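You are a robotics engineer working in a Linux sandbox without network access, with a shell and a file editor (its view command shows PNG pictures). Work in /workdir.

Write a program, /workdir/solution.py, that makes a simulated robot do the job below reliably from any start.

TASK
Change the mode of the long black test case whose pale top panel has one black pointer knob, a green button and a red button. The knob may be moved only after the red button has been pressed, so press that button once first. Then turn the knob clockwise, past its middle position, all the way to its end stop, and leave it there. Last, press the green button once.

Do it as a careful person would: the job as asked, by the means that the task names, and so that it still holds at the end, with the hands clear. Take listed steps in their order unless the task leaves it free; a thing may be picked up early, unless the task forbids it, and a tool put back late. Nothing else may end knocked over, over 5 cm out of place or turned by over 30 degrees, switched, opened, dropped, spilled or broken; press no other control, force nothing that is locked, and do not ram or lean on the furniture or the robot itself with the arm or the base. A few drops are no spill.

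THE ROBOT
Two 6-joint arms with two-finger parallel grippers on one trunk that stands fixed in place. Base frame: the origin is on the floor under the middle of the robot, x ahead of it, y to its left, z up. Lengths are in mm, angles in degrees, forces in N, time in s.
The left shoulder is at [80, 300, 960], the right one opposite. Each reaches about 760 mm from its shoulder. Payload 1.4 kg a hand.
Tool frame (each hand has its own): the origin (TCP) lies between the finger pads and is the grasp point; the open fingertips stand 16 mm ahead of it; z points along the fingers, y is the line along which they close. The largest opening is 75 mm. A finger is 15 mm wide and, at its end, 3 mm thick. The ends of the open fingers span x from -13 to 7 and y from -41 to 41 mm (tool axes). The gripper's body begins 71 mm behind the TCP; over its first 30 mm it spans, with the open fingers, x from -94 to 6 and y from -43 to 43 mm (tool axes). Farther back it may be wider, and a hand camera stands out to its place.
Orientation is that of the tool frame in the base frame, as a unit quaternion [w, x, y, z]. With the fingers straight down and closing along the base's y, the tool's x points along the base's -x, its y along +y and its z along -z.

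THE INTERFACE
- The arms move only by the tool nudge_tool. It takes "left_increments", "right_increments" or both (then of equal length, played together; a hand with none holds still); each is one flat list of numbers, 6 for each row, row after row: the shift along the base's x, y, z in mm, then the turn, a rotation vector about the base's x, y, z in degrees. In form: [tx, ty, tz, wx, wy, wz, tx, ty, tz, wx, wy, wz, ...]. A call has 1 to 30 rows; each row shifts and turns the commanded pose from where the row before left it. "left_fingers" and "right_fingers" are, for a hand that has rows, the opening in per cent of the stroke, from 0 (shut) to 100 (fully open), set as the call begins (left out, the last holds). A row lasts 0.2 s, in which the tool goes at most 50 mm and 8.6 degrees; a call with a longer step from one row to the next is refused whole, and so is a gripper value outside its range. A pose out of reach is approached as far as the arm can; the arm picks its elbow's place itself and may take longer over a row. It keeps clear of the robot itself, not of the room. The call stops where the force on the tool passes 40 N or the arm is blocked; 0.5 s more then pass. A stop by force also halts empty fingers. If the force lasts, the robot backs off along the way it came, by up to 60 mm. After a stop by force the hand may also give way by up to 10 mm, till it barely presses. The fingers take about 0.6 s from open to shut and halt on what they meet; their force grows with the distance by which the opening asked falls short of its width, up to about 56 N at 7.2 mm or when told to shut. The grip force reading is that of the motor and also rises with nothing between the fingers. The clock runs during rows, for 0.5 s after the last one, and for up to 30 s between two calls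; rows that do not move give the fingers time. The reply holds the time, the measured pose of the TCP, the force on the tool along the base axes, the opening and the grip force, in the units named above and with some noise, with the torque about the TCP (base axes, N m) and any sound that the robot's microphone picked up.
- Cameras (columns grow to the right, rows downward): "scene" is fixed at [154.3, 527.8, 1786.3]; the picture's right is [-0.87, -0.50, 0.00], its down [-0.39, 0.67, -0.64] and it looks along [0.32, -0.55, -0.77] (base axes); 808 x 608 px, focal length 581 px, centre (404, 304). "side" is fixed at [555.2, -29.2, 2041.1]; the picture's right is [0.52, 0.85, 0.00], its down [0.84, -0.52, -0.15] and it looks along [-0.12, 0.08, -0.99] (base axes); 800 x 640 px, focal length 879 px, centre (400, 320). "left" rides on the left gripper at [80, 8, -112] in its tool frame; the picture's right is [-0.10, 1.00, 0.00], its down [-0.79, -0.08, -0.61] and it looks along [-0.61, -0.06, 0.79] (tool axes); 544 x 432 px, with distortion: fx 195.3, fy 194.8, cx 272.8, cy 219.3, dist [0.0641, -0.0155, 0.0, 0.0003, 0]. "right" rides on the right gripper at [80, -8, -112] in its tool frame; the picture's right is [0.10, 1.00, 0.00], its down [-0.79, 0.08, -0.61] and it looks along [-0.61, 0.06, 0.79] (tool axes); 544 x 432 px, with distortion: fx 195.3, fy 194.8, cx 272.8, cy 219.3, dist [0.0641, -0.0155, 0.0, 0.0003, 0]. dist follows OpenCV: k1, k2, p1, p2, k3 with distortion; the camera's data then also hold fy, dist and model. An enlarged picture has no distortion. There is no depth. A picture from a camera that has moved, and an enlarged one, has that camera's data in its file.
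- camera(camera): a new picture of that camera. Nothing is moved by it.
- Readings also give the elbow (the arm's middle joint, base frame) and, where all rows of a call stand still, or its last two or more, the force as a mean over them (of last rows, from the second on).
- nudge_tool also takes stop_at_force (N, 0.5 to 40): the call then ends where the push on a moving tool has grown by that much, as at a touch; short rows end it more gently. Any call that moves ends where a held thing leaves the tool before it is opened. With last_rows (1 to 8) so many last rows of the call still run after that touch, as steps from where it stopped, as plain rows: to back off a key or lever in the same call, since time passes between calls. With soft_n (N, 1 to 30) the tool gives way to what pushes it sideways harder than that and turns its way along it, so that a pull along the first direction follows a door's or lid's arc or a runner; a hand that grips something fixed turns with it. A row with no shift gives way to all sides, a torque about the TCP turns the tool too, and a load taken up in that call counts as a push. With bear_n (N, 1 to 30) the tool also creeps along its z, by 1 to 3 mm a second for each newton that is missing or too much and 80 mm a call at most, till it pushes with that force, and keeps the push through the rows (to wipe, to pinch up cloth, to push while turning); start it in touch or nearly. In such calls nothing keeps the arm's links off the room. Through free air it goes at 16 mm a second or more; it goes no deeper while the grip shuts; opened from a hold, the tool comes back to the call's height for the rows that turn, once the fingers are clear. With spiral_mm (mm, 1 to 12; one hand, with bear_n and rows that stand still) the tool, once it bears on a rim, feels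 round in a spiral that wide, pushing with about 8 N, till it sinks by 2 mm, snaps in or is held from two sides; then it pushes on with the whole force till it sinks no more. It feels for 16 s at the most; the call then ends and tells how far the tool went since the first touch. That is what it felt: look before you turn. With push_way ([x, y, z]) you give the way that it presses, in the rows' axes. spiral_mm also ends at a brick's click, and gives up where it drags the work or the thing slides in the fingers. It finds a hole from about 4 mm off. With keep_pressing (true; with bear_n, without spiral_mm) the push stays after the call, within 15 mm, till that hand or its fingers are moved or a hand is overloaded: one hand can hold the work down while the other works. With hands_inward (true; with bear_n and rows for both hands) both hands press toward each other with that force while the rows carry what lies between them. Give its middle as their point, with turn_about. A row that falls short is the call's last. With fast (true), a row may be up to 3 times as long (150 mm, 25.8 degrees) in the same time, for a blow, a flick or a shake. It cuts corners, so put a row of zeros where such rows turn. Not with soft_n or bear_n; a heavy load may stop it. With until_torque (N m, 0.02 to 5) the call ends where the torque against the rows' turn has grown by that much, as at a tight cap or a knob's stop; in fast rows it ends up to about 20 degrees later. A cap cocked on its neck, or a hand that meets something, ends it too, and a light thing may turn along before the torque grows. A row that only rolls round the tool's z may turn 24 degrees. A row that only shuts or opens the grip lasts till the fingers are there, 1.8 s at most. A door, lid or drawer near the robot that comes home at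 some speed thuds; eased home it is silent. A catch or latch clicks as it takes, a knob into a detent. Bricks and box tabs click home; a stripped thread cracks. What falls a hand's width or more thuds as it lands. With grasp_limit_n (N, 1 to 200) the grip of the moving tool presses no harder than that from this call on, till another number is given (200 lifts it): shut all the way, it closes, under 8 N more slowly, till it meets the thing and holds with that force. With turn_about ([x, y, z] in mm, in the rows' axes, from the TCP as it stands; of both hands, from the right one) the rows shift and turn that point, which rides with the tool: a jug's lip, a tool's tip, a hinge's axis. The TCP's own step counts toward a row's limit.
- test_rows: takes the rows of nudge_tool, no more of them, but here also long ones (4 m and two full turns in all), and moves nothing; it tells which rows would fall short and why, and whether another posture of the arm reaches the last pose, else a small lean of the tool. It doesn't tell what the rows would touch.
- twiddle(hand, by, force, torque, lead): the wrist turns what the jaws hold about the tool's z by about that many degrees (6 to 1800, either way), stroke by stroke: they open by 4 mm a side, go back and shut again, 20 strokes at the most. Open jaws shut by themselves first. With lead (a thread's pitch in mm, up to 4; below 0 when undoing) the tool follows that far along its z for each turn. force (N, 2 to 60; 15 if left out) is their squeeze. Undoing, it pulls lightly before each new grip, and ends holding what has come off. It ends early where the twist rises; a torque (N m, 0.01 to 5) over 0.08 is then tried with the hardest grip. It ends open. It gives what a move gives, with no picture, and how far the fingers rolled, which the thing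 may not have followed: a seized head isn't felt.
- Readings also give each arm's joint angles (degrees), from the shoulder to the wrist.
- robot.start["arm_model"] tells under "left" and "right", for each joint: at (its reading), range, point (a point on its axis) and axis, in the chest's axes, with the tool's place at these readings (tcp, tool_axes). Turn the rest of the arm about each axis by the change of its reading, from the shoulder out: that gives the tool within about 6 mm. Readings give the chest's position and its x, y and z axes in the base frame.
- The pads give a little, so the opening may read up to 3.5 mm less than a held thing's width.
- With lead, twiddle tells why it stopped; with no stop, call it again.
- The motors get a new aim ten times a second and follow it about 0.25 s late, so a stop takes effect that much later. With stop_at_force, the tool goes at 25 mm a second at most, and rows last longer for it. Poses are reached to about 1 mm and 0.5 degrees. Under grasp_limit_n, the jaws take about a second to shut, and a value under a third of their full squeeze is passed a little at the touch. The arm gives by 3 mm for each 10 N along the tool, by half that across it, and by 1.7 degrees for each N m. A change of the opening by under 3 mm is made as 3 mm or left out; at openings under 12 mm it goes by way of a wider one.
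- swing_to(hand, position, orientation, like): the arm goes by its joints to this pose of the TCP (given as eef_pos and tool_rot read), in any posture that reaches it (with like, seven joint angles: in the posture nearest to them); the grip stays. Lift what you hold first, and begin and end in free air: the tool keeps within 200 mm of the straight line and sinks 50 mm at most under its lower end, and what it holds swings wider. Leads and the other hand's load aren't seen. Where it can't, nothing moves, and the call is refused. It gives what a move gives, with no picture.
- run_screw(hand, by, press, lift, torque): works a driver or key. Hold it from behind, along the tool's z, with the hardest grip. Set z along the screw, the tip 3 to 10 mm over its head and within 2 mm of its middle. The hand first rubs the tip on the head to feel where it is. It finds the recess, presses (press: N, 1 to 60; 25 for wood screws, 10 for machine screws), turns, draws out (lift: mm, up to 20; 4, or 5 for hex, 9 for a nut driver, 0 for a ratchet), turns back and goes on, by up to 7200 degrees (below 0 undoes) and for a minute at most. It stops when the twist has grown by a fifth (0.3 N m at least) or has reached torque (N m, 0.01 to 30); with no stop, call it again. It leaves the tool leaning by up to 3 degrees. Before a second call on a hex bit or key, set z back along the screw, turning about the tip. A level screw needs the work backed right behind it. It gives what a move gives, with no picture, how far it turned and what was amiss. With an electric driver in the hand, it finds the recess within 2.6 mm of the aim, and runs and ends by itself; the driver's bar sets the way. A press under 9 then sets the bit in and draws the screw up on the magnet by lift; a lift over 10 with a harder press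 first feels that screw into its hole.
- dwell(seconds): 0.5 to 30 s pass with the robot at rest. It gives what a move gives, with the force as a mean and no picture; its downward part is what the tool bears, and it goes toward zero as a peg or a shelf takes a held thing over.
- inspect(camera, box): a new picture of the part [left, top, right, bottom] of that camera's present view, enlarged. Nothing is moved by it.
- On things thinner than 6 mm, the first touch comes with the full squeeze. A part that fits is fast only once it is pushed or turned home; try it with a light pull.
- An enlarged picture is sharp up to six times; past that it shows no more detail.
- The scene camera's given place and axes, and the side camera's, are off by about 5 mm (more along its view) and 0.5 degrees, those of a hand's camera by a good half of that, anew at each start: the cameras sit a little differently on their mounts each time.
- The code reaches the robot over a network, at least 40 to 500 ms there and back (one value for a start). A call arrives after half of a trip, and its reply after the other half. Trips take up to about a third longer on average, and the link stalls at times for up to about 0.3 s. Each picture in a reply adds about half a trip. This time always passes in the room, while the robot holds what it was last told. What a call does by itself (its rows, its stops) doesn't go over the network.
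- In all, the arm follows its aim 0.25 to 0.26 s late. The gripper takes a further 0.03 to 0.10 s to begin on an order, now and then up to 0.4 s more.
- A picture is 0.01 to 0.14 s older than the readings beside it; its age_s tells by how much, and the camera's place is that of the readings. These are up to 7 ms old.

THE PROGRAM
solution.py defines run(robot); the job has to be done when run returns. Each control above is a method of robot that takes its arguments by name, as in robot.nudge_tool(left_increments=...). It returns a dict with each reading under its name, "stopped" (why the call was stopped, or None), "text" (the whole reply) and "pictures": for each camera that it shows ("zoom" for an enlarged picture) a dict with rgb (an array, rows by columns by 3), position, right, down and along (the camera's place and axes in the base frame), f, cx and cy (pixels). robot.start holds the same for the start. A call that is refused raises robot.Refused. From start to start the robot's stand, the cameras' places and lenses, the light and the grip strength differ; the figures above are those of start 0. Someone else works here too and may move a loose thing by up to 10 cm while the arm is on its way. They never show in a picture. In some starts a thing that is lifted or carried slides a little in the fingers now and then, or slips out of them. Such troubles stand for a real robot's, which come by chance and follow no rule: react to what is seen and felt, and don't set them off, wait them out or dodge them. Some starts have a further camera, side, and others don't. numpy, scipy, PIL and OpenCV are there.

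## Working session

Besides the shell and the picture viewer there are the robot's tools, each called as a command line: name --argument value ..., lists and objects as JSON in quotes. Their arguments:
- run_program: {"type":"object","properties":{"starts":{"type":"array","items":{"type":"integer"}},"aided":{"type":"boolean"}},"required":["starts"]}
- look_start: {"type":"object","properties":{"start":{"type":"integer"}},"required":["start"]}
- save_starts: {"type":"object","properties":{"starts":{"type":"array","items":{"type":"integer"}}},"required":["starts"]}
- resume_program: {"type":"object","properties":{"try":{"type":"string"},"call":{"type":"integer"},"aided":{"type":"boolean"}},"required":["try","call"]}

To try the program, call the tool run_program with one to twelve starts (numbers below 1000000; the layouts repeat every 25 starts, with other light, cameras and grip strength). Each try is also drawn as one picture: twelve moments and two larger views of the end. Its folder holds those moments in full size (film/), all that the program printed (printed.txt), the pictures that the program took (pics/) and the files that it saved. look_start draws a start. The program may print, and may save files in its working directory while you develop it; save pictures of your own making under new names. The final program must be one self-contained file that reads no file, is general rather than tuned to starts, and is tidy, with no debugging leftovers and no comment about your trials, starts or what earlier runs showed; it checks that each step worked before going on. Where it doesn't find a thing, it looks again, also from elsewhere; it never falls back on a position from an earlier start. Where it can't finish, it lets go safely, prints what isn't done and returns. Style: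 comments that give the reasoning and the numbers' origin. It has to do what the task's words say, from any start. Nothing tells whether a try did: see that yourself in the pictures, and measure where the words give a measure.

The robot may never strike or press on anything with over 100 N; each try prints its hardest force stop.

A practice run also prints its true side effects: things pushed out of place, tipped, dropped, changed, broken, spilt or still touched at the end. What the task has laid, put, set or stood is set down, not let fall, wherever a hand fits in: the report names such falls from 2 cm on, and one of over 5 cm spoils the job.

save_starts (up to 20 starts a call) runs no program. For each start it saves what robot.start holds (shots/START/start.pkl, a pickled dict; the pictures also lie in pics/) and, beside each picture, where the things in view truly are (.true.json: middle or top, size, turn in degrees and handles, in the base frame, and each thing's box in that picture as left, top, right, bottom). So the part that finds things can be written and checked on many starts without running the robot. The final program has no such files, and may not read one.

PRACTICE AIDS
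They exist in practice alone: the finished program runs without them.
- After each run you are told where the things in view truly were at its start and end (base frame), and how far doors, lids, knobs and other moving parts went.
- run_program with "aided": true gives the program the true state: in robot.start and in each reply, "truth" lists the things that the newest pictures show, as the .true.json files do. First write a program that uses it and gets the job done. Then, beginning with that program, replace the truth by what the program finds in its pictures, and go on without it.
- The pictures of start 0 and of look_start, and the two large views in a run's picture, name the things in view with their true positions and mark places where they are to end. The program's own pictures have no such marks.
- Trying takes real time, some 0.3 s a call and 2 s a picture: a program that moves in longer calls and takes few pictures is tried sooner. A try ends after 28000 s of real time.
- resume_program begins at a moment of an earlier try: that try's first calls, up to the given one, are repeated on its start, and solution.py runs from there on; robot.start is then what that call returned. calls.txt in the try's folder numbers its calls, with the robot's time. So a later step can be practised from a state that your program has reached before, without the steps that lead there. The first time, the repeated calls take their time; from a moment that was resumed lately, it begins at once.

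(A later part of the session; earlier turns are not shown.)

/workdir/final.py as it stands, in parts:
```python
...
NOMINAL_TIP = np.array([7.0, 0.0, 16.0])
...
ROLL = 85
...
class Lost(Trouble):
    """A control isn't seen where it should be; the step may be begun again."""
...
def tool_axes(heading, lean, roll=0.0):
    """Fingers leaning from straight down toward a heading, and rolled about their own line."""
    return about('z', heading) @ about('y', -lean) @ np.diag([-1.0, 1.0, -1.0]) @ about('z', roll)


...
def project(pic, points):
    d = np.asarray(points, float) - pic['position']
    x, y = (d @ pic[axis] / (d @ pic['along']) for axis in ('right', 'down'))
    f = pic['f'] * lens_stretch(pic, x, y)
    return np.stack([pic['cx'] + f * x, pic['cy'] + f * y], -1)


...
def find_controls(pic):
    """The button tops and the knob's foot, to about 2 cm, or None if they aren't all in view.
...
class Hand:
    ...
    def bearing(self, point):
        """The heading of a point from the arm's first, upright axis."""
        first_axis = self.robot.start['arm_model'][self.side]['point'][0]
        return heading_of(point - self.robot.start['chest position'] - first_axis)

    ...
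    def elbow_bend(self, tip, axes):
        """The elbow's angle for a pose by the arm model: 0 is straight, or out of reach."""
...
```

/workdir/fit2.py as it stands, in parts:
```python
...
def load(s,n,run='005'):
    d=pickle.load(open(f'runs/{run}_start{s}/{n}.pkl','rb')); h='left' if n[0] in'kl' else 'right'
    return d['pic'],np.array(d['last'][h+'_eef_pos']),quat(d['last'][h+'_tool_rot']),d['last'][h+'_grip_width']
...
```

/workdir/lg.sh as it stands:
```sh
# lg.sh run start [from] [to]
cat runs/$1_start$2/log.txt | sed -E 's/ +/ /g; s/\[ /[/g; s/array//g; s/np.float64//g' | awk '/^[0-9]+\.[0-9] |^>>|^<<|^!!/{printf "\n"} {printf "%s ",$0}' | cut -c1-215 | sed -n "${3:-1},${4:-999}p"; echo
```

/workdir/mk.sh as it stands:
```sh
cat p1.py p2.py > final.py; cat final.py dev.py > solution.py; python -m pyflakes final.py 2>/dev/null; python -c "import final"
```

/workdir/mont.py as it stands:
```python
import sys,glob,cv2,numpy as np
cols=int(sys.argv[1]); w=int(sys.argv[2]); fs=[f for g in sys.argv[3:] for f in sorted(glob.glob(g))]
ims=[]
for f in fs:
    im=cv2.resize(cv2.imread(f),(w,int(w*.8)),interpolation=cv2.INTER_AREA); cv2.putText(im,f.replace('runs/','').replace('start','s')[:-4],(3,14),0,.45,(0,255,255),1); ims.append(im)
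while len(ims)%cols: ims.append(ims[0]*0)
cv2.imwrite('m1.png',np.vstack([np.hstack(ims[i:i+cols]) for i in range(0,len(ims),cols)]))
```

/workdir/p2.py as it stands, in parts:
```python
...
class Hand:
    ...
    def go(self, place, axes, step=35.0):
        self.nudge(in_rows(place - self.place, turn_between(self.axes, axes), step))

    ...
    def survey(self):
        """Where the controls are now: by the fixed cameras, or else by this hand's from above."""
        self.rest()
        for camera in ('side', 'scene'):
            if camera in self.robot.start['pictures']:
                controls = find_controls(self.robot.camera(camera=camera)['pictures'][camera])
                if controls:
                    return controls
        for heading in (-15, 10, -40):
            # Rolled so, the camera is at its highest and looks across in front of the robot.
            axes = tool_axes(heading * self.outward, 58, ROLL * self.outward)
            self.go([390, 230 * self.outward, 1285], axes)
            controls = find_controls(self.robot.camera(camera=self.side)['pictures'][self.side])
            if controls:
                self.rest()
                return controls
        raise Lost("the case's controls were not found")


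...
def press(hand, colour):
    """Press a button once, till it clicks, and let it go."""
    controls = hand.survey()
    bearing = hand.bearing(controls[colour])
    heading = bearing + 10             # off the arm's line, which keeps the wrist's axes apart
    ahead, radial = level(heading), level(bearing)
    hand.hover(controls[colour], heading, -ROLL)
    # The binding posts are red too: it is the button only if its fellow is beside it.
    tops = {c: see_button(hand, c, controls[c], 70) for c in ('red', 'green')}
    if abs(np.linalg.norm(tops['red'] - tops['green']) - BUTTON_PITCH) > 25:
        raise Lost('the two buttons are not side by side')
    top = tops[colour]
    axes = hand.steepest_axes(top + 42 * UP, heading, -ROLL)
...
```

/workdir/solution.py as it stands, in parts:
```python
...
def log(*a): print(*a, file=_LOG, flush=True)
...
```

```bash
cd /workdir && sed -n '691p;737p' final.py; cat > thead.py <<'E'
import pickle,numpy as np
from final import *
import final
np.set_printoptions(suppress=True,precision=0,linewidth=200)
class R: start=pickle.load(open('shots/0/start.pkl','rb'))
ls=final.least_squares
def spy(*a,**k):
    global FIT; FIT=ls(*a,**k); return FIT
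final.least_squares=spy
for side,pt,roll in (('right',np.array([580,-20,1142.]),-85),('left',np.array([600,120,1102.]),-85),('left',np.array([580,112,1134.]),85)):
    h=Hand(R,side); m=R.start['arm_model'][side]; print(side,roll,m['range'])
    for d in (-20,-10,0,10,20):
        print(d,'%.1f'%h.elbow_bend(pt,tool_axes(h.bearing(pt)+d,54,roll)),FIT.x+m['at'])
E
python thead.py
```

```text
                # The face is slippery: where the tip creeps along it, the aim is trimmed against it.
    """Do a step, afresh if it loses sight of its control, and end clear of the case in any event."""
right -85 [[-148.0, 173.0], [-88.0, 118.0], [0.0, 0.0], [2.0, 175.0], [-88.0, 88.0], [2.0, 178.0], [-118.0, 118.0]]
-20 0.0 [ 40.  50.   0.  14.  64. 115. -66.]
-10 1.5 [ 38.  56.   0.  -2.  73. 106. -73.]
0 43.3 [ 35.  33.  -0.  43.  50.  95. -81.]
10 48.5 [ 32.  30.  -0.  48.  48.  85. -89.]
20 48.5 [ 28.  30.   0.  49.  50.  74. -97.]
left -85 [[-148.0, 173.0], [-88.0, 118.0], [0.0, 0.0], [2.0, 175.0], [-88.0, 88.0], [2.0, 178.0], [-118.0, 118.0]]
-20 51.5 [ 6. 34.  0. 51. 46. 64. 65.]
-10 62.7 [ 9. 27.  0. 63. 38. 74. 73.]
0 69.2 [12. 23. -0. 69. 34. 84. 81.]
10 72.4 [15. 20.  0. 72. 34. 95. 89.]
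20 72.4 [ 19.  20.   0.  72.  35. 106.  97.]
left 85 [[-148.0, 173.0], [-88.0, 118.0], [0.0, 0.0], [2.0, 175.0], [-88.0, 88.0], [2.0, 178.0], [-118.0, 118.0]]
-20 67.6 [ 20.  18.  -0.  68.  42.  74. -97.]
-10 67.6 [ 23.  18.  -0.  68.  40.  85. -89.]
0 64.4 [ 27.  21.  -0.  64.  41.  96. -81.]
10 57.5 [ 30.  25.  -0.  57.  45. 106. -73.]
20 45.1 [ 33.  33.   0.  45.  53. 116. -64.]
```

```bash
cd /workdir && python - <<'E'
s=open('p2.py').read()
s=s.replace("# off the arm's line, which keeps the wrist's axes apart","# with its offset wrist, the rolled hand reaches farthest so")
s=s.replace("# The face is slippery: where the tip creeps along it, the aim is trimmed against it.","# The face is slippery: as the tip creeps along it, the aim is trimmed against that.")
s=s.replace('"""Do a step, afresh if it loses sight of its control, and end clear of the case in any event."""','"""Do a step, afresh if it loses sight of its control, and in any event leave the case."""')
open('p2.py','w').write(s)
E
cat > dev2.py <<'E'

# ---- fallback tests
_run = run
def run(robot):
    st = robot.start
    k = int(round(10 * sum(st['left_eef_pos']) + 10 * sum(st['right_eef_pos'])))
    st['pictures'].pop('side', None)
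    if HIDE_SCENE: st['pictures'].pop('scene')
    fails = {'left': 1 + k % 3, 'right': 1 + (k + 1) % 3} if FAIL_TIP else {'left': 0, 'right': 0}
    log('>> MODE', list(st['pictures']), fails)
    mt = Hand.measure_tip
    def m(self):
        r = mt(self)
        if fails[self.side]:
            fails[self.side] -= 1; raise Lost('test')
        return r
    Hand.measure_tip = m
    _run(robot)
E
sh mk.sh; (echo "HIDE_SCENE=True; FAIL_TIP=True"; cat dev2.py) >> solution.py; awk 'length>100{print FILENAME": "FNR": "length}' final.py
```

```text
(no output)
```

run_program --starts '[38,39,40,41]' --aided true

```text
start 38: the program ran to its end; ended at 231 s after 154 calls; force stops 0; side effects: none; picture: runs/017_start38/film.png
truly, at the start (base frame, mm): loop injection set stop button middle [530.0, -80.0, 1097.0], slid to -0.0 (shut 0.0, open 3.0); loop injection set mode dial middle [540.0, 120.0, 1101.0], turned to 0.0 degrees (shut 0.0, open 100.0); loop injection set start button middle [530.0, -20.0, 1097.0], slid to -0.0 (shut 0.0, open 3.0); data card stand middle [350.0, -350.0, 944.0], turned -90.0 degrees; mica test capacitor middle [380.0, -650.0, 901.0], turned -90.0 degrees; mica test capacitor middle [450.0, -650.0, 901.0], turned -90.0 degrees; flight case lid middle [600.0, -600.0, 1110.0], turned -180.0 degrees
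truly, at the end (base frame, mm): loop injection set stop button middle [530.0, -80.0, 1097.0], slid to -0.0 (shut 0.0, open 3.0); loop injection set mode dial middle [540.0, 120.0, 1101.0], turned to 100.0 degrees (shut 0.0, open 100.0); loop injection set start button middle [530.0, -20.0, 1097.0], slid to -0.0 (shut 0.0, open 3.0); data card stand middle [350.0, -350.0, 944.0], turned -90.0 degrees
truly, parts that move: loop injection set stop button slides from 0 (shut) to 3 (open) mm: -0 at the start, -0 to 3 on the way, -0 at the end; loop injection set mode dial turns from 0 (shut) to 100 (open) degrees: 0 at the start, 0 to 100 on the way, 100 at the end; loop injection set start button slides from 0 (shut) to 3 (open) mm: -0 at the start, -0 to 3 on the way, -0 at the end; loop injection set power switch turns from 0 (shut) to 50 (open) degrees: -0 at the start, -0 to -0 on the way, -0 at the end

start 39: the program ran to its end; ended at 185 s after 143 calls; force stops 0; side effects: none; picture: runs/017_start39/film.png
truly, at the start (base frame, mm): loop injection set stop button middle [530.0, -30.0, 1097.0], slid to -0.0 (shut 0.0, open 3.0); loop injection set mode dial middle [540.0, 170.0, 1101.0], turned to 0.0 degrees (shut 0.0, open 100.0); loop injection set start button middle [530.0, 30.0, 1097.0], slid to -0.0 (shut 0.0, open 3.0); data card stand middle [350.0, -300.0, 944.0], turned -90.0 degrees; mica test capacitor middle [380.0, -600.0, 901.0], turned -90.0 degrees; mica test capacitor middle [450.0, -600.0, 901.0], turned -90.0 degrees; flight case lid middle [600.0, -550.0, 1110.0], turned -180.0 degrees
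truly, at the end (base frame, mm): loop injection set stop button middle [530.0, -30.0, 1097.0], slid to -0.0 (shut 0.0, open 3.0); loop injection set mode dial middle [540.0, 170.0, 1101.0], turned to 100.0 degrees (shut 0.0, open 100.0); loop injection set start button middle [530.0, 30.0, 1097.0], slid to -0.0 (shut 0.0, open 3.0); data card stand middle [350.0, -300.0, 944.0], turned -90.0 degrees; flight case lid middle [600.0, -550.0, 1110.0], turned -180.0 degrees; loop injection set power switch middle [715.0, -310.0, 1104.0], turned to -0.0 degrees (shut 0.0, open 50.0)
truly, parts that move: loop injection set stop button slides from 0 (shut) to 3 (open) mm: -0 at the start, -0 to 3 on the way, -0 at the end; loop injection set mode dial turns from 0 (shut) to 100 (open) degrees: 0 at the start, 0 to 100 on the way, 100 at the end; loop injection set start button slides from 0 (shut) to 3 (open) mm: -0 at the start, -0 to 3 on the way, -0 at the end; loop injection set power switch turns from 0 (shut) to 50 (open) degrees: -0 at the start, -0 to -0 on the way, -0 at the end

start 40: the program ran to its end; ended at 208 s after 170 calls; force stops 0; side effects: none; picture: runs/017_start40/film.png
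truly, at the start (base frame, mm): loop injection set stop button middle [530.0, -80.0, 1097.0], slid to -0.0 (shut 0.0, open 3.0); loop injection set mode dial middle [540.0, 120.0, 1101.0], turned to 0.0 degrees (shut 0.0, open 100.0); loop injection set start button middle [530.0, -20.0, 1097.0], slid to -0.0 (shut 0.0, open 3.0); data card stand middle [350.0, -350.0, 944.0], turned -90.0 degrees; mica test capacitor middle [380.0, -650.0, 901.0], turned -90.0 degrees; mica test capacitor middle [450.0, -650.0, 901.0], turned -90.0 degrees; flight case lid middle [600.0, -600.0, 1110.0], turned -180.0 degrees
truly, at the end (base frame, mm): loop injection set stop button middle [530.0, -80.0, 1097.0], slid to -0.0 (shut 0.0, open 3.0); loop injection set mode dial middle [540.0, 120.0, 1101.0], turned to 100.0 degrees (shut 0.0, open 100.0); loop injection set start button middle [530.0, -20.0, 1097.0], slid to -0.0 (shut 0.0, open 3.0); data card stand middle [350.0, -350.0, 944.0], turned -90.0 degrees
truly, parts that move: loop injection set stop button slides from 0 (shut) to 3 (open) mm: -0 at the start, -0 to 3 on the way, -0 at the end; loop injection set mode dial turns from 0 (shut) to 100 (open) degrees: 0 at the start, 0 to 100 on the way, 100 at the end; loop injection set start button slides from 0 (shut) to 3 (open) mm: -0 at the start, -0 to 3 on the way, -0 at the end; loop injection set power switch turns from 0 (shut) to 50 (open) degrees: -0 at the start, -0 to -0 on the way, -0 at the end

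start 41: the program ran to its end; ended at 268 s after 161 calls; force stops 0; side effects: none; picture: runs/017_start41/film.png
truly, at the start (base frame, mm): loop injection set stop button middle [530.0, -30.0, 1097.0], slid to -0.0 (shut 0.0, open 3.0); loop injection set mode dial middle [540.0, 170.0, 1101.0], turned to 0.0 degrees (shut 0.0, open 100.0); loop injection set start button middle [530.0, 30.0, 1097.0], slid to -0.0 (shut 0.0, open 3.0); data card stand middle [350.0, -300.0, 944.0], turned -90.0 degrees; mica test capacitor middle [380.0, -600.0, 901.0], turned -90.0 degrees; mica test capacitor middle [450.0, -600.0, 901.0], turned -90.0 degrees; flight case lid middle [600.0, -550.0, 1110.0], turned -180.0 degrees
truly, at the end (base frame, mm): loop injection set stop button middle [530.0, -30.0, 1097.0], slid to -0.0 (shut 0.0, open 3.0); loop injection set mode dial middle [540.0, 170.0, 1101.0], turned to 100.0 degrees (shut 0.0, open 100.0); loop injection set start button middle [530.0, 30.0, 1097.0], slid to -0.0 (shut 0.0, open 3.0); data card stand middle [350.0, -300.0, 944.0], turned -90.0 degrees; flight case lid middle [600.0, -550.0, 1110.0], turned -180.0 degrees; loop injection set power switch middle [715.0, -310.0, 1104.0], turned to -0.0 degrees (shut 0.0, open 50.0)
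truly, parts that move: loop injection set stop button slides from 0 (shut) to 3 (open) mm: -0 at the start, -0 to 3 on the way, -0 at the end; loop injection set mode dial turns from 0 (shut) to 100 (open) degrees: 0 at the start, 0 to 100 on the way, 100 at the end; loop injection set start button slides from 0 (shut) to 3 (open) mm: -0 at the start, -0 to 3 on the way, -0 at the end; loop injection set power switch turns from 0 (shut) to 50 (open) degrees: -0 at the start, -0 to -0 on the way, -0 at the end
```

```bash
cd /workdir && sh lg2.sh 017 | cut -c1-400; for d in runs/017_start*; do grep -E "MODE|<< measure_tip|!! measure|<< survey|!! survey" $d/log.txt | sed 's/array//g; s/np.float64//g; s/  */ /g' | cut -c1-150; done
```

```text
== runs/017_start38
 press red lean 48 [8.2 2.4 28.3] [0.7 -1.8 20.2] [-1.3 0.5 12.9] <click> d [-13.5 -10.9 -71. ] got [ 1.1 -0.8 -16.9] F [1.5, 0.8, 7.8] el 84.4 !! survey Lost("the case's controls were not found") !! turn_knob Lost("the case's controls were not found")
 push_bar 0 13.0 46.0: 0(12,7,13) 1(12,7,11) 1(12,6,11) 2(12,7,11) 12(12,7,11) <click> 53(10,6,13) -> there
 push_bar 180 10.0 96.0: 52(10,7,11) 52(10,7,11) 52(10,8,11) 52(10,8,10) 53(10,9,10) 53(10,9,10) <click> 100(9,7,10) -> there
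 press green lean 48 [2.9 1.5 22.8] [-0.1 -0.4 14.9] <click> d [-13.6 -11.3 -72.9] got [ -2.8 -2.1 -18.3] F [2.9, 0.9, 7.7] el 75.6
== runs/017_start39
 press red !! survey Lost("the case's controls were not found") !! press Lost("the case's controls were not found")
 press red !! survey Lost("the case's controls were not found") !! press Lost("the case's controls were not found")
 press red lean 50 [4.4 2.3 23.5] [-0.6 -1. 16. ] <click> d [-13.5 -10.2 -74. ] got [ -0.2 -1.7 -19.6] F [1.3, 2.0, 7.6] el 79.6
 push_bar 0 13.0 46.0: 0(13,7,14) 0(12,7,14) 1(12,8,14) 3(12,8,14) 19(12,8,14) <click> 60(12,7,14) -> there
 push_bar 180 10.0 96.0: 59(10,8,11) 59(10,8,11) 59(9,8,11) 59(9,8,11) <click> 100(7,7,11) -> there
 press green lean 54 [5.1 4.2 22.7] [-0.5 0.2 16.7] <click> d [-12.5 -12.5 -74.7] got [ -2.5 -1.5 -20.1] F [0.2, 0.7, 4.9] el 76.3
== runs/017_start40
 press red !! survey Lost("the case's controls were not found") !! press Lost("the case's controls were not found")
 press red !! survey Lost("the case's controls were not found") !! press Lost("the case's controls were not found")
 press red lean 48 [6.8 2.4 22.7] [0.5 -0.8 15.5] <click> d [-15.3 -9.4 -73.5] got [ -2.6 -2.1 -18.2] F [0.9, 1.3, 8.5] el 80.9 !! survey Lost("the case's controls were not found") !! turn_knob Lost("the case's controls were not found")
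 push_bar 0 13.0 46.0: 2(12,7,13) 2(12,7,13) 2(12,7,12) 10(11,7,12) <click> 52(10,7,13) -> there
 push_bar 180 10.0 96.0: 52(11,7,12) 52(11,7,12) 52(10,8,12) 52(10,8,11) 52(11,8,12) 54(10,8,11) <click> 100(7,6,11) -> there
 press green lean 50 [7.6 1.9 20.4] [0.4 0.2 15.1] <click> d [-14.2 -11.7 -73.1] got [ -2.4 -2.3 -18.1] F [1.2, 0.0, 5.8] el 75.0
== runs/017_start41
 press red lean 52 [4.6 5.4 23. ] [-0.3 2.2 16. ] <click> d [-13.7 -13.4 -74.1] got [ -2.2 -2.7 -19.2] F [1.5, 1.6, 7.9] el 82.3
 push_bar 0 13.0 46.0: 0(13,7,12) 0(13,7,12) 1(13,7,12) 1(13,7,12) 2(13,7,12) 4(13,7,12) 17(12,7,13) <click> 56(13,6,17) -> there
 push_bar 180 10.0 96.0: 56(10,8,12) 55(10,9,12) 55(10,9,12) 55(10,9,12) 55(10,10,12) 56(10,10,12) 72(10,8,12) <click> 100(9,7,12) -> there
 press green !! survey Lost("the case's controls were not found") !! press Lost("the case's controls were not found")
 press green !! survey Lost("the case's controls were not found") !! press Lost("the case's controls were not found")
 press green lean 54 [4. 5.5 22.9] [-1.2 1.9 14.7] <click> d [-11.8 -14.2 -72.7] got [ -2.1 -3.4 -17.5] F [1.7, 1.9, 5.8] el 76.5
>> MODE ['right', 'left'] {'left': 3, 'right': 1}
<< measure_tip [ 2.8 -2.6 21.3]
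<< measure_tip [ 2.7 -2.6 21.7]
<< measure_tip [ 1.8 -2.6 12.4]
<< measure_tip [ 2.1 -3. 12.1]
<< measure_tip [ 2. -2.8 12.4]
<< measure_tip [ 2.1 -2.6 12.1]
<< survey {'red': ([ 543. , -72.9, 1093.8]), 'green': ([ 542.4, -12.4, 1093.8]), 'knob': ([ 552.4, 127.1, 1083.8]), 'row': (90.1991896104212)}
!! survey Lost("the case's controls were not found")
<< survey {'red': ([ 520.5, -75.2, 1113.7]), 'green': ([ 519.8, -14. , 1113.7]), 'knob': ([ 528. , 124.9, 1103.7]), 'row': (90.69424751709035)}
<< survey {'red': ([ 520.3, -73. , 1114.7]), 'green': ([ 518.9, -12. , 1114.7]), 'knob': ([ 528. , 127.1, 1104.7]), 'row': (90.66668086826891)}
<< survey {'red': ([ 539.9, -77.9, 1097.7]), 'green': ([ 539.1, -18.2, 1097.7]), 'knob': ([ 549. , 122.2, 1087.7]), 'row': (90.24343111873463)}
>> MODE ['right', 'left'] {'left': 1, 'right': 2}
<< measure_tip [ 2.4 -2.1 15.9]
<< measure_tip [ 2.5 -2.2 15.8]
<< measure_tip [ 2.7 -2. 16.1]
<< measure_tip [ 1. -2.7 14.4]
<< measure_tip [ 0.8 -2.8 14.5]
!! survey Lost("the case's controls were not found")
!! survey Lost("the case's controls were not found")
<< survey {'red': ([ 530.8, -45.2, 1124.7]), 'green': ([ 532.1, 13.8, 1124.7]), 'knob': ([ 547.5, 154.4, 1114.7]), 'row': (88.10287359763967)}
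<< survey {'red': ([ 532.1, -31.3, 1114.4]), 'green': ([ 529.7, 29.3, 1114.4]), 'knob': ([ 535.5, 168.9, 1104.4]), 'row': (91.87863696878074)}
<< survey {'red': ([ 530.5, -28.4, 1117.2]), 'green': ([ 527.9, 32.9, 1117.2]), 'knob': ([ 532.8, 171.8, 1107.2]), 'row': (92.21361652538994)}
<< survey {'red': ([ 529.5, -48. , 1126.5]), 'green': ([ 531.3, 10. , 1126.5]), 'knob': ([ 545.9, 151.6, 1116.5]), 'row': (88.17080517271664)}
>> MODE ['right', 'left'] {'left': 2, 'right': 3}
<< measure_tip [ 4.1 -0. 17.7]
<< measure_tip [ 4.6 -0.2 17.3]
<< measure_tip [ 4.1 -0.2 17.8]
<< measure_tip [ 4. -0.4 17.6]
<< measure_tip [ 4.1 -5.3 20.1]
<< measure_tip [ 4. -5. 19.8]
<< measure_tip [ 4.1 -5.2 19.6]
!! survey Lost("the case's controls were not found")
!! survey Lost("the case's controls were not found")
<< survey {'red': ([ 542.7, -79.7, 1109.6]), 'green': ([ 543.1, -18.6, 1109.6]), 'knob': ([ 553.4, 120.2, 1099.6]), 'row': (89.80419789468321)}
!! survey Lost("the case's controls were not found")
<< survey {'red': ([ 542.2, -64.6, 1116.4]), 'green': ([ 537.6, -3.7, 1116.4]), 'knob': ([ 537.5, 135.6, 1106.4]), 'row': (94.20053388082323)}
<< survey {'red': ([ 541.6, -63. , 1116.8]), 'green': ([ 537. , -2.6, 1116.8]), 'knob': ([ 538.3, 137.2, 1106.8]), 'row': (93.81654389216483)}
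<< survey {'red': ([ 540.9, -82.2, 1112.1]), 'green': ([ 540.7, -22.5, 1112.1]), 'knob': ([ 551.5, 117.7, 1102.1]), 'row': (89.84594114882164)}
>> MODE ['right', 'left'] {'left': 2, 'right': 3}
<< measure_tip [-0.8 0.3 22.8]
<< measure_tip [-0.6 0.1 22.3]
<< measure_tip [-0.8 0.1 22.3]
<< measure_tip [-0.9 -0.1 22.5]
<< measure_tip [ 8.7 -1. 11.7]
<< measure_tip [ 8.6 -1.3 11.8]
<< measure_tip [ 8.6 -0.7 11.5]
<< survey {'red': ([ 515.8, -51.7, 1138.2]), 'green': ([ 518. , 6.8, 1138.2]), 'knob': ([ 532.3, 147.9, 1128.2]), 'row': (88.15513740256492)}
<< survey {'red': ([ 528.2, -30.7, 1092.4]), 'green': ([ 530.4, 28.8, 1092.4]), 'knob': ([ 546.8, 168.7, 1082.4]), 'row': (87.54186679292022)}
<< survey {'red': ([ 527.1, -28.1, 1094. ]), 'green': ([ 529.4, 30.7, 1094. ]), 'knob': ([ 545.4, 171.3, 1084. ]), 'row': (87.62955574696353)}
!! survey Lost("the case's controls were not found")
!! survey Lost("the case's controls were not found")
<< survey {'red': ([ 514.1, -56.9, 1142. ]), 'green': ([ 515.5, 0.1, 1142. ]), 'knob': ([ 529.6, 142.7, 1132. ]), 'row': (88.42288262142576)}
```

```bash
cd /workdir && ls runs/017_start39/pics | grep -E "(right|left).png" | tr '\n' ' '; python mont.py 3 600 $(ls runs/017_start39/pics/*_right.png | sed -n 2,4p) $(ls runs/017_start38/pics/*_left.png | sed -n 2,4p); cat tfind.py
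```

```text
000_left.png 000_right.png 034_right.png 037_right.png 039_right.png 043_right.png 045_right.png 048_right.png 052_right.png 054_right.png 056_right.png 078_left.png 115_left.png 147_right.png 149_right.png 151_right.png from p1 import *
import pickle,json,glob,time
np.set_printoptions(suppress=True,precision=0,linewidth=200)
def truth(T):
    g=lambda k:[t for t in T if k in t['name']][0]
    return {'red':np.array(g('stop')['handles'][0]),'green':np.array(g('start')['handles'][0]),'knob':np.array(g('dial')['pivot'])}
for s in range(33):
    st=pickle.load(open(f'shots/{s}/start.pkl','rb'))
    T=truth(json.load(open(glob.glob(f'shots/{s}/pics/*side.true.json')[0]))['things'])
    out=[]
    for cam in('scene','side','left','right'):
        t0=time.time(); r=find_controls(st['pictures'][cam])
        out.append(cam+(' None' if r is None else ' %s %s %.1f'%(r['red']-T['red'],r['knob']-T['knob'],r['row'])))
    print(s,*out)
    if s<6:
        for h in('left','right'):
            r=find_controls(pickle.load(open(f'runs/005_start{s}/{h}_look.pkl','rb'))['pic'])
            print('     look',h,' None' if r is None else ' %s %s %.1f'%(r['red']-T['red'],r['knob']-T['knob'],r['row']))
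```

View /workdir/m1.png

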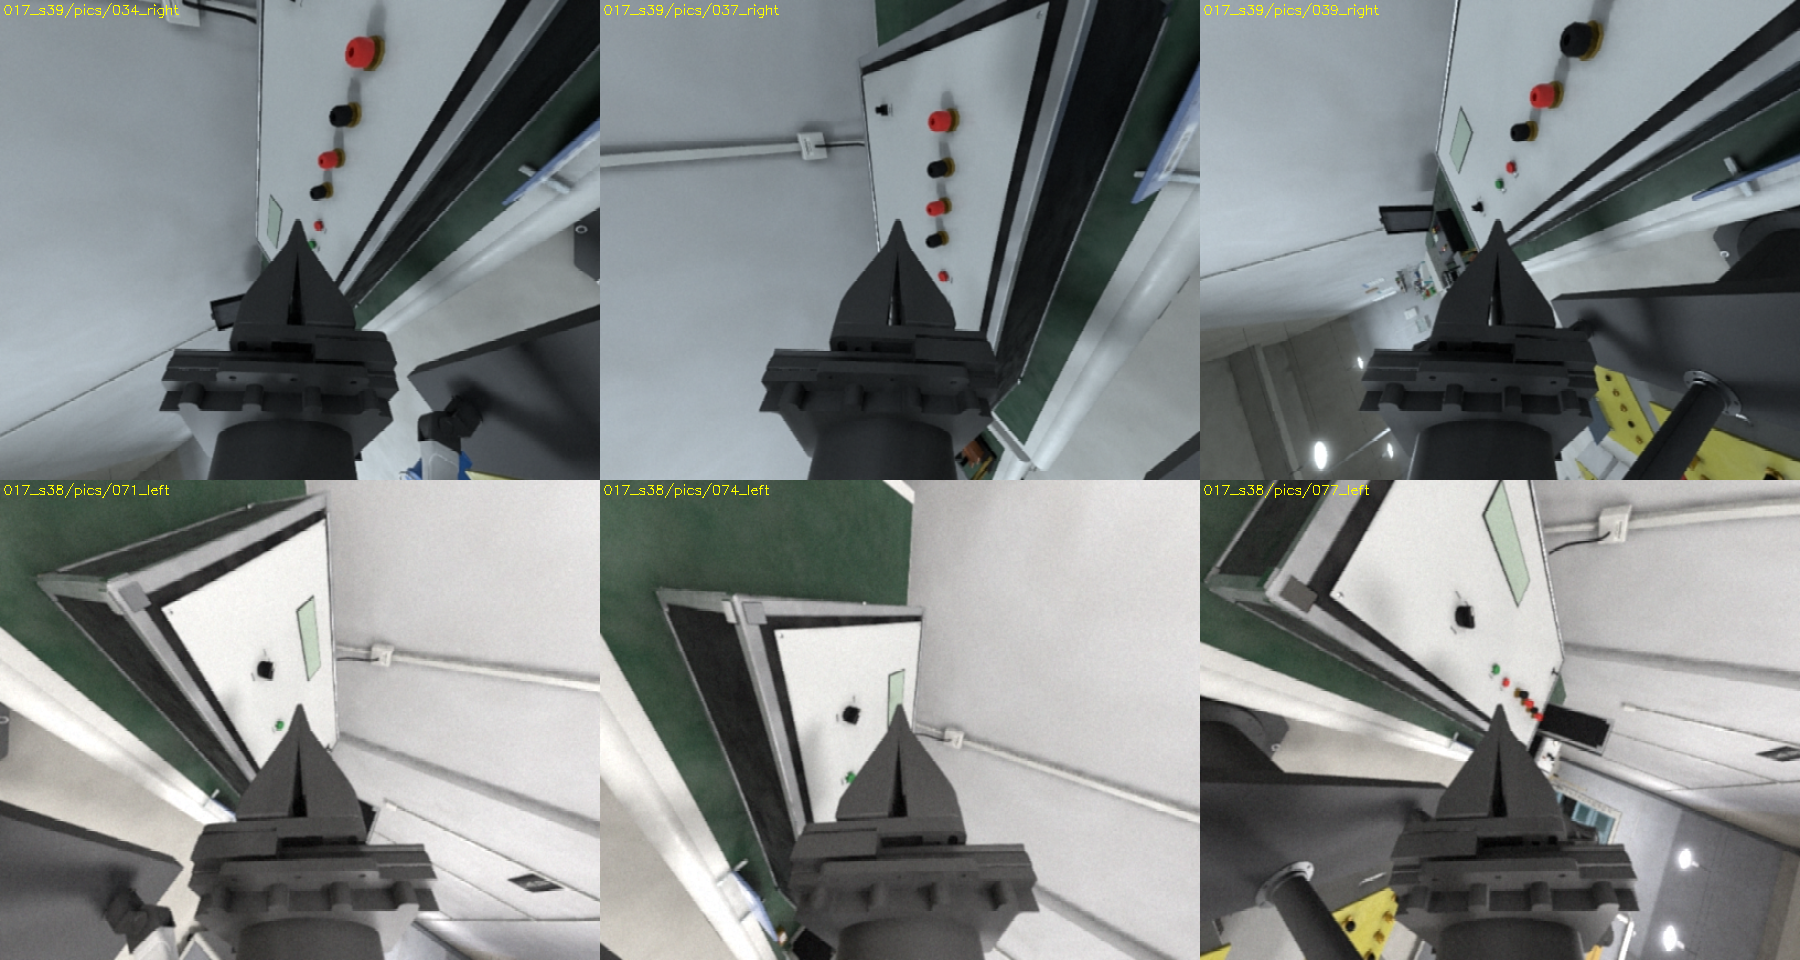

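```bash
cd /workdir && python - <<'E'
s=open('p2.py').read()
old=s[s.index("        for heading in (-15, 10, -40):"):s.index("            controls = find_controls(self.robot.camera(camera=self.side)")]
new='''        # Rolled and turned inward so, the camera looks along the panel, past its own fingers.
        axes = tool_axes(-45 * self.outward, 58, ROLL * self.outward)
        for y in (130, 60, 200):
            self.go([400, y * self.outward, 1260], axes)
'''
open('p2.py','w').write(s.replace(old,new))
E
sh mk.sh; cat > tsv.py <<'E'
import pickle,numpy as np
from final import *
import final
np.set_printoptions(suppress=True,precision=0,linewidth=200)
class R: start=pickle.load(open('shots/0/start.pkl','rb'))
ls=final.least_squares
def spy(*a,**k):
    global FIT; FIT=ls(*a,**k); return FIT
final.least_squares=spy
for side in('right','left'):
    h=Hand(R,side); m=R.start['arm_model'][side]
    axes = tool_axes(-45 * h.outward, 58, ROLL * h.outward)
    for y in (130,60,200):
        P=np.array([400,y*h.outward,1260.])
        print(side,y,'%.0f'%h.elbow_bend(P+axes@NOMINAL_TIP,axes),FIT.x+m['at'],*[project(h.lens,(np.array(p)-P)@axes).tolist() and project(h.lens,(np.array(p)-P)@axes) for p in([580,-80,1100],[590,120,1100],[530,-30,1100],[540,170,1100])])
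E
python tsv.py; (echo "HIDE_SCENE=True; FAIL_TIP=False"; cat dev2.py) >> solution.py
```

```text
right 130 69 [ 26.  -7.  -0.  69.  62.  74. -95.] [312.  51.] [260. 136.] [306. 115.] [261. 167.]
right 60 62 [ 39.   0.  -0.  62.  60.  85. -88.] [355. -22.] [271. 114.] [338.  74.] [271. 152.]
right 200 69 [   9.  -10.    0.   69.   68.   60. -106.] [288.  95.] [251. 152.] [285. 141.] [252. 177.]
left 130 69 [ 26.  -7.  -0.  69.  62.  74. -95.] [280. 129.] [218.   5.] [260. 138.] [158. -10.]
left 60 62 [ 39.   0.   0.  62.  60.  85. -88.] [265. 104.] [160. -99.] [238. 110.] [  64. -129.]
left 200 69 [   9.  -10.    0.   69.   68.   60. -106.] [290. 147.] [250.  66.] [274. 157.] [213.  66.]
```

```bash
cd /workdir && sed -i 's/for y in (130, 60, 200):/for y in (180, 120, 240):/' p2.py && sh mk.sh && (echo "HIDE_SCENE=True; FAIL_TIP=False"; cat dev2.py) >> solution.py
```

```text
(no output)
```

run_program --starts '[42,43,44,45]' --aided true

```text
start 42: the program ran to its end; ended at 211 s after 129 calls; force stops 0; side effects: none; picture: runs/018_start42/film.png
truly, at the start (base frame, mm): loop injection set stop button middle [530.0, -80.0, 1097.0], slid to -0.0 (shut 0.0, open 3.0); loop injection set mode dial middle [540.0, 120.0, 1101.0], turned to 0.0 degrees (shut 0.0, open 100.0); loop injection set start button middle [530.0, -20.0, 1097.0], slid to -0.0 (shut 0.0, open 3.0); data card stand middle [350.0, -350.0, 944.0], turned -90.0 degrees; mica test capacitor middle [380.0, -650.0, 901.0], turned -90.0 degrees; mica test capacitor middle [450.0, -650.0, 901.0], turned -90.0 degrees; flight case lid middle [600.0, -600.0, 1110.0], turned -180.0 degrees
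truly, at the end (base frame, mm): loop injection set stop button middle [530.0, -80.0, 1097.0], slid to -0.0 (shut 0.0, open 3.0); loop injection set mode dial middle [540.0, 120.0, 1101.0], turned to 100.0 degrees (shut 0.0, open 100.0); loop injection set start button middle [530.0, -20.0, 1097.0], slid to -0.0 (shut 0.0, open 3.0); data card stand middle [350.0, -350.0, 944.0], turned -90.0 degrees
truly, parts that move: loop injection set stop button slides from 0 (shut) to 3 (open) mm: -0 at the start, -0 to 3 on the way, -0 at the end; loop injection set mode dial turns from 0 (shut) to 100 (open) degrees: 0 at the start, 0 to 100 on the way, 100 at the end; loop injection set start button slides from 0 (shut) to 3 (open) mm: -0 at the start, -0 to 3 on the way, -0 at the end; loop injection set power switch turns from 0 (shut) to 50 (open) degrees: -0 at the start, -0 to -0 on the way, -0 at the end

start 43: the program ran to its end; ended at 213 s after 127 calls; force stops 0; side effects: none; picture: runs/018_start43/film.png
truly, at the start (base frame, mm): loop injection set stop button middle [530.0, -80.0, 1097.0], slid to -0.0 (shut 0.0, open 3.0); loop injection set mode dial middle [540.0, 120.0, 1101.0], turned to 0.0 degrees (shut 0.0, open 100.0); loop injection set start button middle [530.0, -20.0, 1097.0], slid to -0.0 (shut 0.0, open 3.0); data card stand middle [350.0, -350.0, 944.0], turned -90.0 degrees; mica test capacitor middle [380.0, -650.0, 901.0], turned -90.0 degrees; mica test capacitor middle [450.0, -650.0, 901.0], turned -90.0 degrees; flight case lid middle [600.0, -600.0, 1110.0], turned -180.0 degrees
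truly, at the end (base frame, mm): loop injection set stop button middle [530.0, -80.0, 1097.0], slid to -0.0 (shut 0.0, open 3.0); loop injection set mode dial middle [540.0, 120.0, 1101.0], turned to 100.0 degrees (shut 0.0, open 100.0); loop injection set start button middle [530.0, -20.0, 1097.0], slid to -0.0 (shut 0.0, open 3.0); data card stand middle [350.0, -350.0, 944.0], turned -90.0 degrees
truly, parts that move: loop injection set stop button slides from 0 (shut) to 3 (open) mm: -0 at the start, -0 to 3 on the way, -0 at the end; loop injection set mode dial turns from 0 (shut) to 100 (open) degrees: 0 at the start, 0 to 100 on the way, 100 at the end; loop injection set start button slides from 0 (shut) to 3 (open) mm: -0 at the start, -0 to 3 on the way, -0 at the end; loop injection set power switch turns from 0 (shut) to 50 (open) degrees: -0 at the start, -0 to -0 on the way, -0 at the end

start 44: the program ran to its end; ended at 199 s after 139 calls; force stops 0; side effects: none; picture: runs/018_start44/film.png
truly, at the start (base frame, mm): loop injection set stop button middle [530.0, -80.0, 1097.0], slid to -0.0 (shut 0.0, open 3.0); loop injection set mode dial middle [540.0, 120.0, 1101.0], turned to 0.0 degrees (shut 0.0, open 100.0); loop injection set start button middle [530.0, -20.0, 1097.0], slid to -0.0 (shut 0.0, open 3.0); data card stand middle [350.0, -350.0, 944.0], turned -90.0 degrees; mica test capacitor middle [380.0, -650.0, 901.0], turned -90.0 degrees; flight case lid middle [600.0, -600.0, 1110.0], turned -180.0 degrees
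truly, at the end (base frame, mm): loop injection set stop button middle [530.0, -80.0, 1097.0], slid to -0.0 (shut 0.0, open 3.0); loop injection set mode dial middle [540.0, 120.0, 1101.0], turned to 100.0 degrees (shut 0.0, open 100.0); loop injection set start button middle [530.0, -20.0, 1097.0], slid to -0.0 (shut 0.0, open 3.0); data card stand middle [350.0, -350.0, 944.0], turned -90.0 degrees
truly, parts that move: loop injection set stop button slides from 0 (shut) to 3 (open) mm: -0 at the start, -0 to 3 on the way, -0 at the end; loop injection set mode dial turns from 0 (shut) to 100 (open) degrees: 0 at the start, 0 to 100 on the way, 100 at the end; loop injection set start button slides from 0 (shut) to 3 (open) mm: -0 at the start, -0 to 3 on the way, -0 at the end; loop injection set power switch turns from 0 (shut) to 50 (open) degrees: -0 at the start, -0 to -0 on the way, -0 at the end

start 45: the program ran to its end; ended at 208 s after 174 calls; force stops 0; side effects: none; picture: runs/018_start45/film.png
truly, at the start (base frame, mm): loop injection set stop button middle [530.0, -80.0, 1097.0], slid to -0.0 (shut 0.0, open 3.0); loop injection set mode dial middle [540.0, 120.0, 1101.0], turned to 0.0 degrees (shut 0.0, open 100.0); loop injection set start button middle [530.0, -20.0, 1097.0], slid to -0.0 (shut 0.0, open 3.0); data card stand middle [350.0, -350.0, 944.0], turned -90.0 degrees; mica test capacitor middle [380.0, -650.0, 901.0], turned -90.0 degrees; mica test capacitor middle [450.0, -650.0, 901.0], turned -90.0 degrees; flight case lid middle [600.0, -600.0, 1110.0], turned -180.0 degrees
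truly, at the end (base frame, mm): loop injection set stop button middle [530.0, -80.0, 1097.0], slid to -0.0 (shut 0.0, open 3.0); loop injection set mode dial middle [540.0, 120.0, 1101.0], turned to 100.0 degrees (shut 0.0, open 100.0); loop injection set start button middle [530.0, -20.0, 1097.0], slid to -0.0 (shut 0.0, open 3.0); data card stand middle [350.0, -350.0, 944.0], turned -90.0 degrees
truly, parts that move: loop injection set stop button slides from 0 (shut) to 3 (open) mm: -0 at the start, -0 to 3 on the way, -0 at the end; loop injection set mode dial turns from 0 (shut) to 100 (open) degrees: 0 at the start, 0 to 100 on the way, 100 at the end; loop injection set start button slides from 0 (shut) to 3 (open) mm: -0 at the start, -0 to 3 on the way, -0 at the end; loop injection set power switch turns from 0 (shut) to 50 (open) degrees: -0 at the start, -0 to -0 on the way, -0 at the end
```

```bash
cd /workdir && sh lg2.sh 018 | cut -c1-400; for d in runs/018_start*; do ls $d/pics | grep -E "(right|left).png" | tr '\n' ' '; echo; grep -E "<< survey|!! survey" $d/log.txt | sed 's/array//g; s/np.float64//g; s/  */ /g' | cut -c1-150; done
```

```text
== runs/018_start42
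 press red lean 48 [1.7 2.1 26.9] [-0.6 1. 17.2] <click> d [-14. -11.5 -75.2] got [ 1.6 -1.7 -21. ] F [0.7, 1.2, 7.4] el 87.3
 push_bar 0 13.0 46.0: -0(12,6,12) -0(11,6,10) -0(12,6,12) -0(11,6,12) -0(12,6,11) -0(12,6,11) 0(12,6,11) 1(12,6,11) 1(12,6,11) 2(12,6,11) 5(12,6,11) fly[ 19.7 -13.8 12.3] <click> -> slipped
 push_bar 180 10.0 96.0: 60(9,8,10) 60(8,8,10) 60(9,8,10) 60(9,8,10) 60(8,8,10) 60(9,8,10) 64(8,8,10) <click> 100(10,6,12) -> there
 press green lean 48 [4.8 5.1 22.2] [-1.3 1.9 12.4] <click> d [-12.3 -13.6 -70.4] got [ 1. -2.6 -16. ] F [1.0, 1.0, 7.3] el 79.5
== runs/018_start43
 press red lean 48 [5. 4.1 23.9] [-0.6 -0.3 17.9] <click> d [-13.9 -10.4 -75.9] got [ 0.1 -0.9 -20.5] F [-1.5, 0.0, 6.3] el 80.5
 push_bar 0 13.0 46.0: 0(11,7,13) -0(12,7,13) 0(11,7,13) 0(12,7,13) 0(12,7,13) 1(11,7,13) 2(12,7,14) 2(11,7,13) 8(11,7,13) <click> 62(19,6,12) -> there
 push_bar 180 10.0 96.0: 62(9,7,12) 62(9,7,12) 62(9,7,12) 62(9,8,12) 61(9,8,12) 64(9,8,12) 69(9,8,12) <click> 100(7,7,11) -> there
 press green lean 52 [7.6 7.4 23.7] [-2.1 -0. 19.4] [-0.8 0.3 14.3] <click> d [-12.7 -12.3 -72.3] got [ -0.5 -0.9 -16.3] F [-0.2, 1.2, 5.3] el 80.1
== runs/018_start44
 press red lean 48 [3.1 2.9 23.5] [0.2 1.2 16.6] <click> d [-14.8 -11.8 -74.7] got [ -1.1 -2.7 -20. ] F [0.1, -0.8, 6.4] el 84.5
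 push_bar 0 13.0 46.0: -0(12,6,13) -0(13,6,12) 0(12,6,12) -0(12,6,11) 0(12,6,10) -0(12,6,10) 0(12,6,10) 0(12,6,11) 1(12,6,11) 2(12,6,11) 2(12,6,11) fly[ 18.9 -13.4 15.9] <click> -> slipped
 push_bar 180 10.0 96.0: 49(11,8,12) 49(10,9,12) 50(10,9,12) 50(10,9,12) 50(10,9,13) 50(11,10,12) 50(10,10,12) 50(10,10,12) 50(10,10,12) 51(11,10,12) 51(10,10,13) 51(11,10,12) 52(11,10,13) <click> 99(8,7,13) -> there
 press green lean 48 [2.6 1.9 19.5] [0. -0.2 14.9] <click> d [-13.5 -11.7 -72.9] got [ -0.1 -1.6 -18.3] F [1.7, 1.8, 7.2] el 73.9
== runs/018_start45
 press red lean 48 [6.8 -0.1 21.5] [0.4 -1.4 15.5] <click> d [-15.3 -8.7 -73.5] got [ -1.9 0.7 -18.3] F [-0.9, -0.3, 5.6] el 80.8
 push_bar 0 13.0 46.0: 1(11,6,12) 1(11,7,12) 1(11,7,12) 1(11,7,11) 1(10,7,12) 1(10,7,12) 2(10,7,12) 2(10,8,12) 3(10,7,12) 4(10,7,12) 36(18,3,21) fly[ 7.8 -13.6 -3.7] -> slipped !! survey Lost("the case's controls were not found") !! turn_knob Lost("the case's controls were not found") !! survey Lost("the case's controls were not found") !! turn_knob Lost("the case's controls were not found")
 push_bar 0 13.0 46.0: 36(12,6,12) <click> 48(12,6,12) -> there
 push_bar 180 10.0 96.0: 50(11,11,12) 50(11,11,12) 50(11,11,12) 50(11,12,12) 51(11,12,12) 51(11,12,12) 52(11,12,12) 52(11,12,12) 52(11,13,12) 53(12,13,12) <click> 99(8,8,14) -> there
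 press green lean 50 [5.6 -0.8 19.3] [0.8 -0.6 14.2] <click> d [-14.7 -11. -72.2] got [ -3. -1.7 -16.3] F [3.2, 1.6, 7.6] el 74.7
000_left.png 000_right.png 022_right.png 045_left.png 097_left.png 140_right.png 
<< survey {'red': ([ 530.2, -74.6, 1082.1]), 'green': ([ 529.2, -13.6, 1082.1]), 'knob': ([ 537.4, 125.5, 1072.1]), 'row': (90.8058816294333)}
<< survey {'red': ([ 520.7, -73.7, 1069.3]), 'green': ([ 520.3, -13.5, 1069.3]), 'knob': ([ 528.4, 126.4, 1059.3]), 'row': (90.6640756851695)}
<< survey {'red': ([ 518.3, -72. , 1072.5]), 'green': ([ 517.8, -11.3, 1072.5]), 'knob': ([ 526.8, 128.1, 1062.5]), 'row': (90.44447909918188)}
<< survey {'red': ([ 527.4, -80.9, 1088.1]), 'green': ([ 526.9, -21.5, 1088.1]), 'knob': ([ 536. , 119.1, 1078.1]), 'row': (90.41011061954961)}
000_left.png 000_right.png 022_right.png 046_left.png 094_left.png 134_right.png 136_right.png 
<< survey {'red': ([ 535.3, -63.1, 1115.7]), 'green': ([ 532. , -3. , 1115.7]), 'knob': ([ 535.4, 137.1, 1105.7]), 'row': (92.82406640961548)}
<< survey {'red': ([ 525.4, -80.5, 1112. ]), 'green': ([ 524.7, -20.7, 1112. ]), 'knob': ([ 530.5, 119.7, 1102. ]), 'row': (91.39035175260298)}
<< survey {'red': ([ 525.3, -78.1, 1113.1]), 'green': ([ 523.6, -18.1, 1113.1]), 'knob': ([ 530.6, 122.1, 1103.1]), 'row': (91.33527269125312)}
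<< survey {'red': ([ 532.3, -68.5, 1123.8]), 'green': ([ 529.7, -9.9, 1123.8]), 'knob': ([ 534.6, 131.7, 1113.8]), 'row': (92.19913359614107)}
000_left.png 000_right.png 021_right.png 043_left.png 095_left.png 148_right.png 
<< survey {'red': ([ 540.5, -63.9, 1090. ]), 'green': ([ 536.9, -3.7, 1090. ]), 'knob': ([ 540.5, 136.4, 1080. ]), 'row': (92.88045027570877)}
<< survey {'red': ([ 528.7, -63.1, 1084.3]), 'green': ([ 525.7, -2.7, 1084.3]), 'knob': ([ 528.1, 137.2, 1074.3]), 'row': (93.0382465106006)}
<< survey {'red': ([ 529.1, -60.4, 1084.4]), 'green': ([ 525.5, 0.1, 1084.4]), 'knob': ([ 528.9, 139.9, 1074.4]), 'row': (92.90591237066837)}
<< survey {'red': ([ 537.8, -68.4, 1094.3]), 'green': ([ 534.1, -8.8, 1094.3]), 'knob': ([ 537.5, 131.8, 1084.3]), 'row': (92.94236273296387)}
000_left.png 000_right.png 020_right.png 042_left.png 094_left.png 096_left.png 098_left.png 102_left.png 104_left.png 107_left.png 111_left.png 139_left.png 184_right.png 
<< survey {'red': ([ 540.4, -83.3, 1115.5]), 'green': ([ 539.6, -21.9, 1115.5]), 'knob': ([ 547.4, 116.8, 1105.5]), 'row': (90.86086618542889)}
<< survey {'red': ([ 547.5, -109.7, 1093.3]), 'green': ([ 552.7, -52. , 1093.3]), 'knob': ([ 576.1, 88.5, 1083.3]), 'row': (84.66812384621358)}
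!! survey Lost("the case's controls were not found")
!! survey Lost("the case's controls were not found")
<< survey {'red': ([ 548.6, -110.1, 1093.4]), 'green': ([ 553.1, -52.8, 1093.4]), 'knob': ([ 578. , 88. , 1083.4]), 'row': (84.41520055443559)}
<< survey {'red': ([ 546.7, -108.7, 1094.6]), 'green': ([ 551.1, -51. , 1094.6]), 'knob': ([ 575.8, 89.4, 1084.6]), 'row': (84.51786277122181)}
<< survey {'red': ([ 537.3, -88.3, 1120.5]), 'green': ([ 536.7, -27.9, 1120.5]), 'knob': ([ 544.8, 111.9, 1110.5]), 'row': (90.72734454536011)}
```

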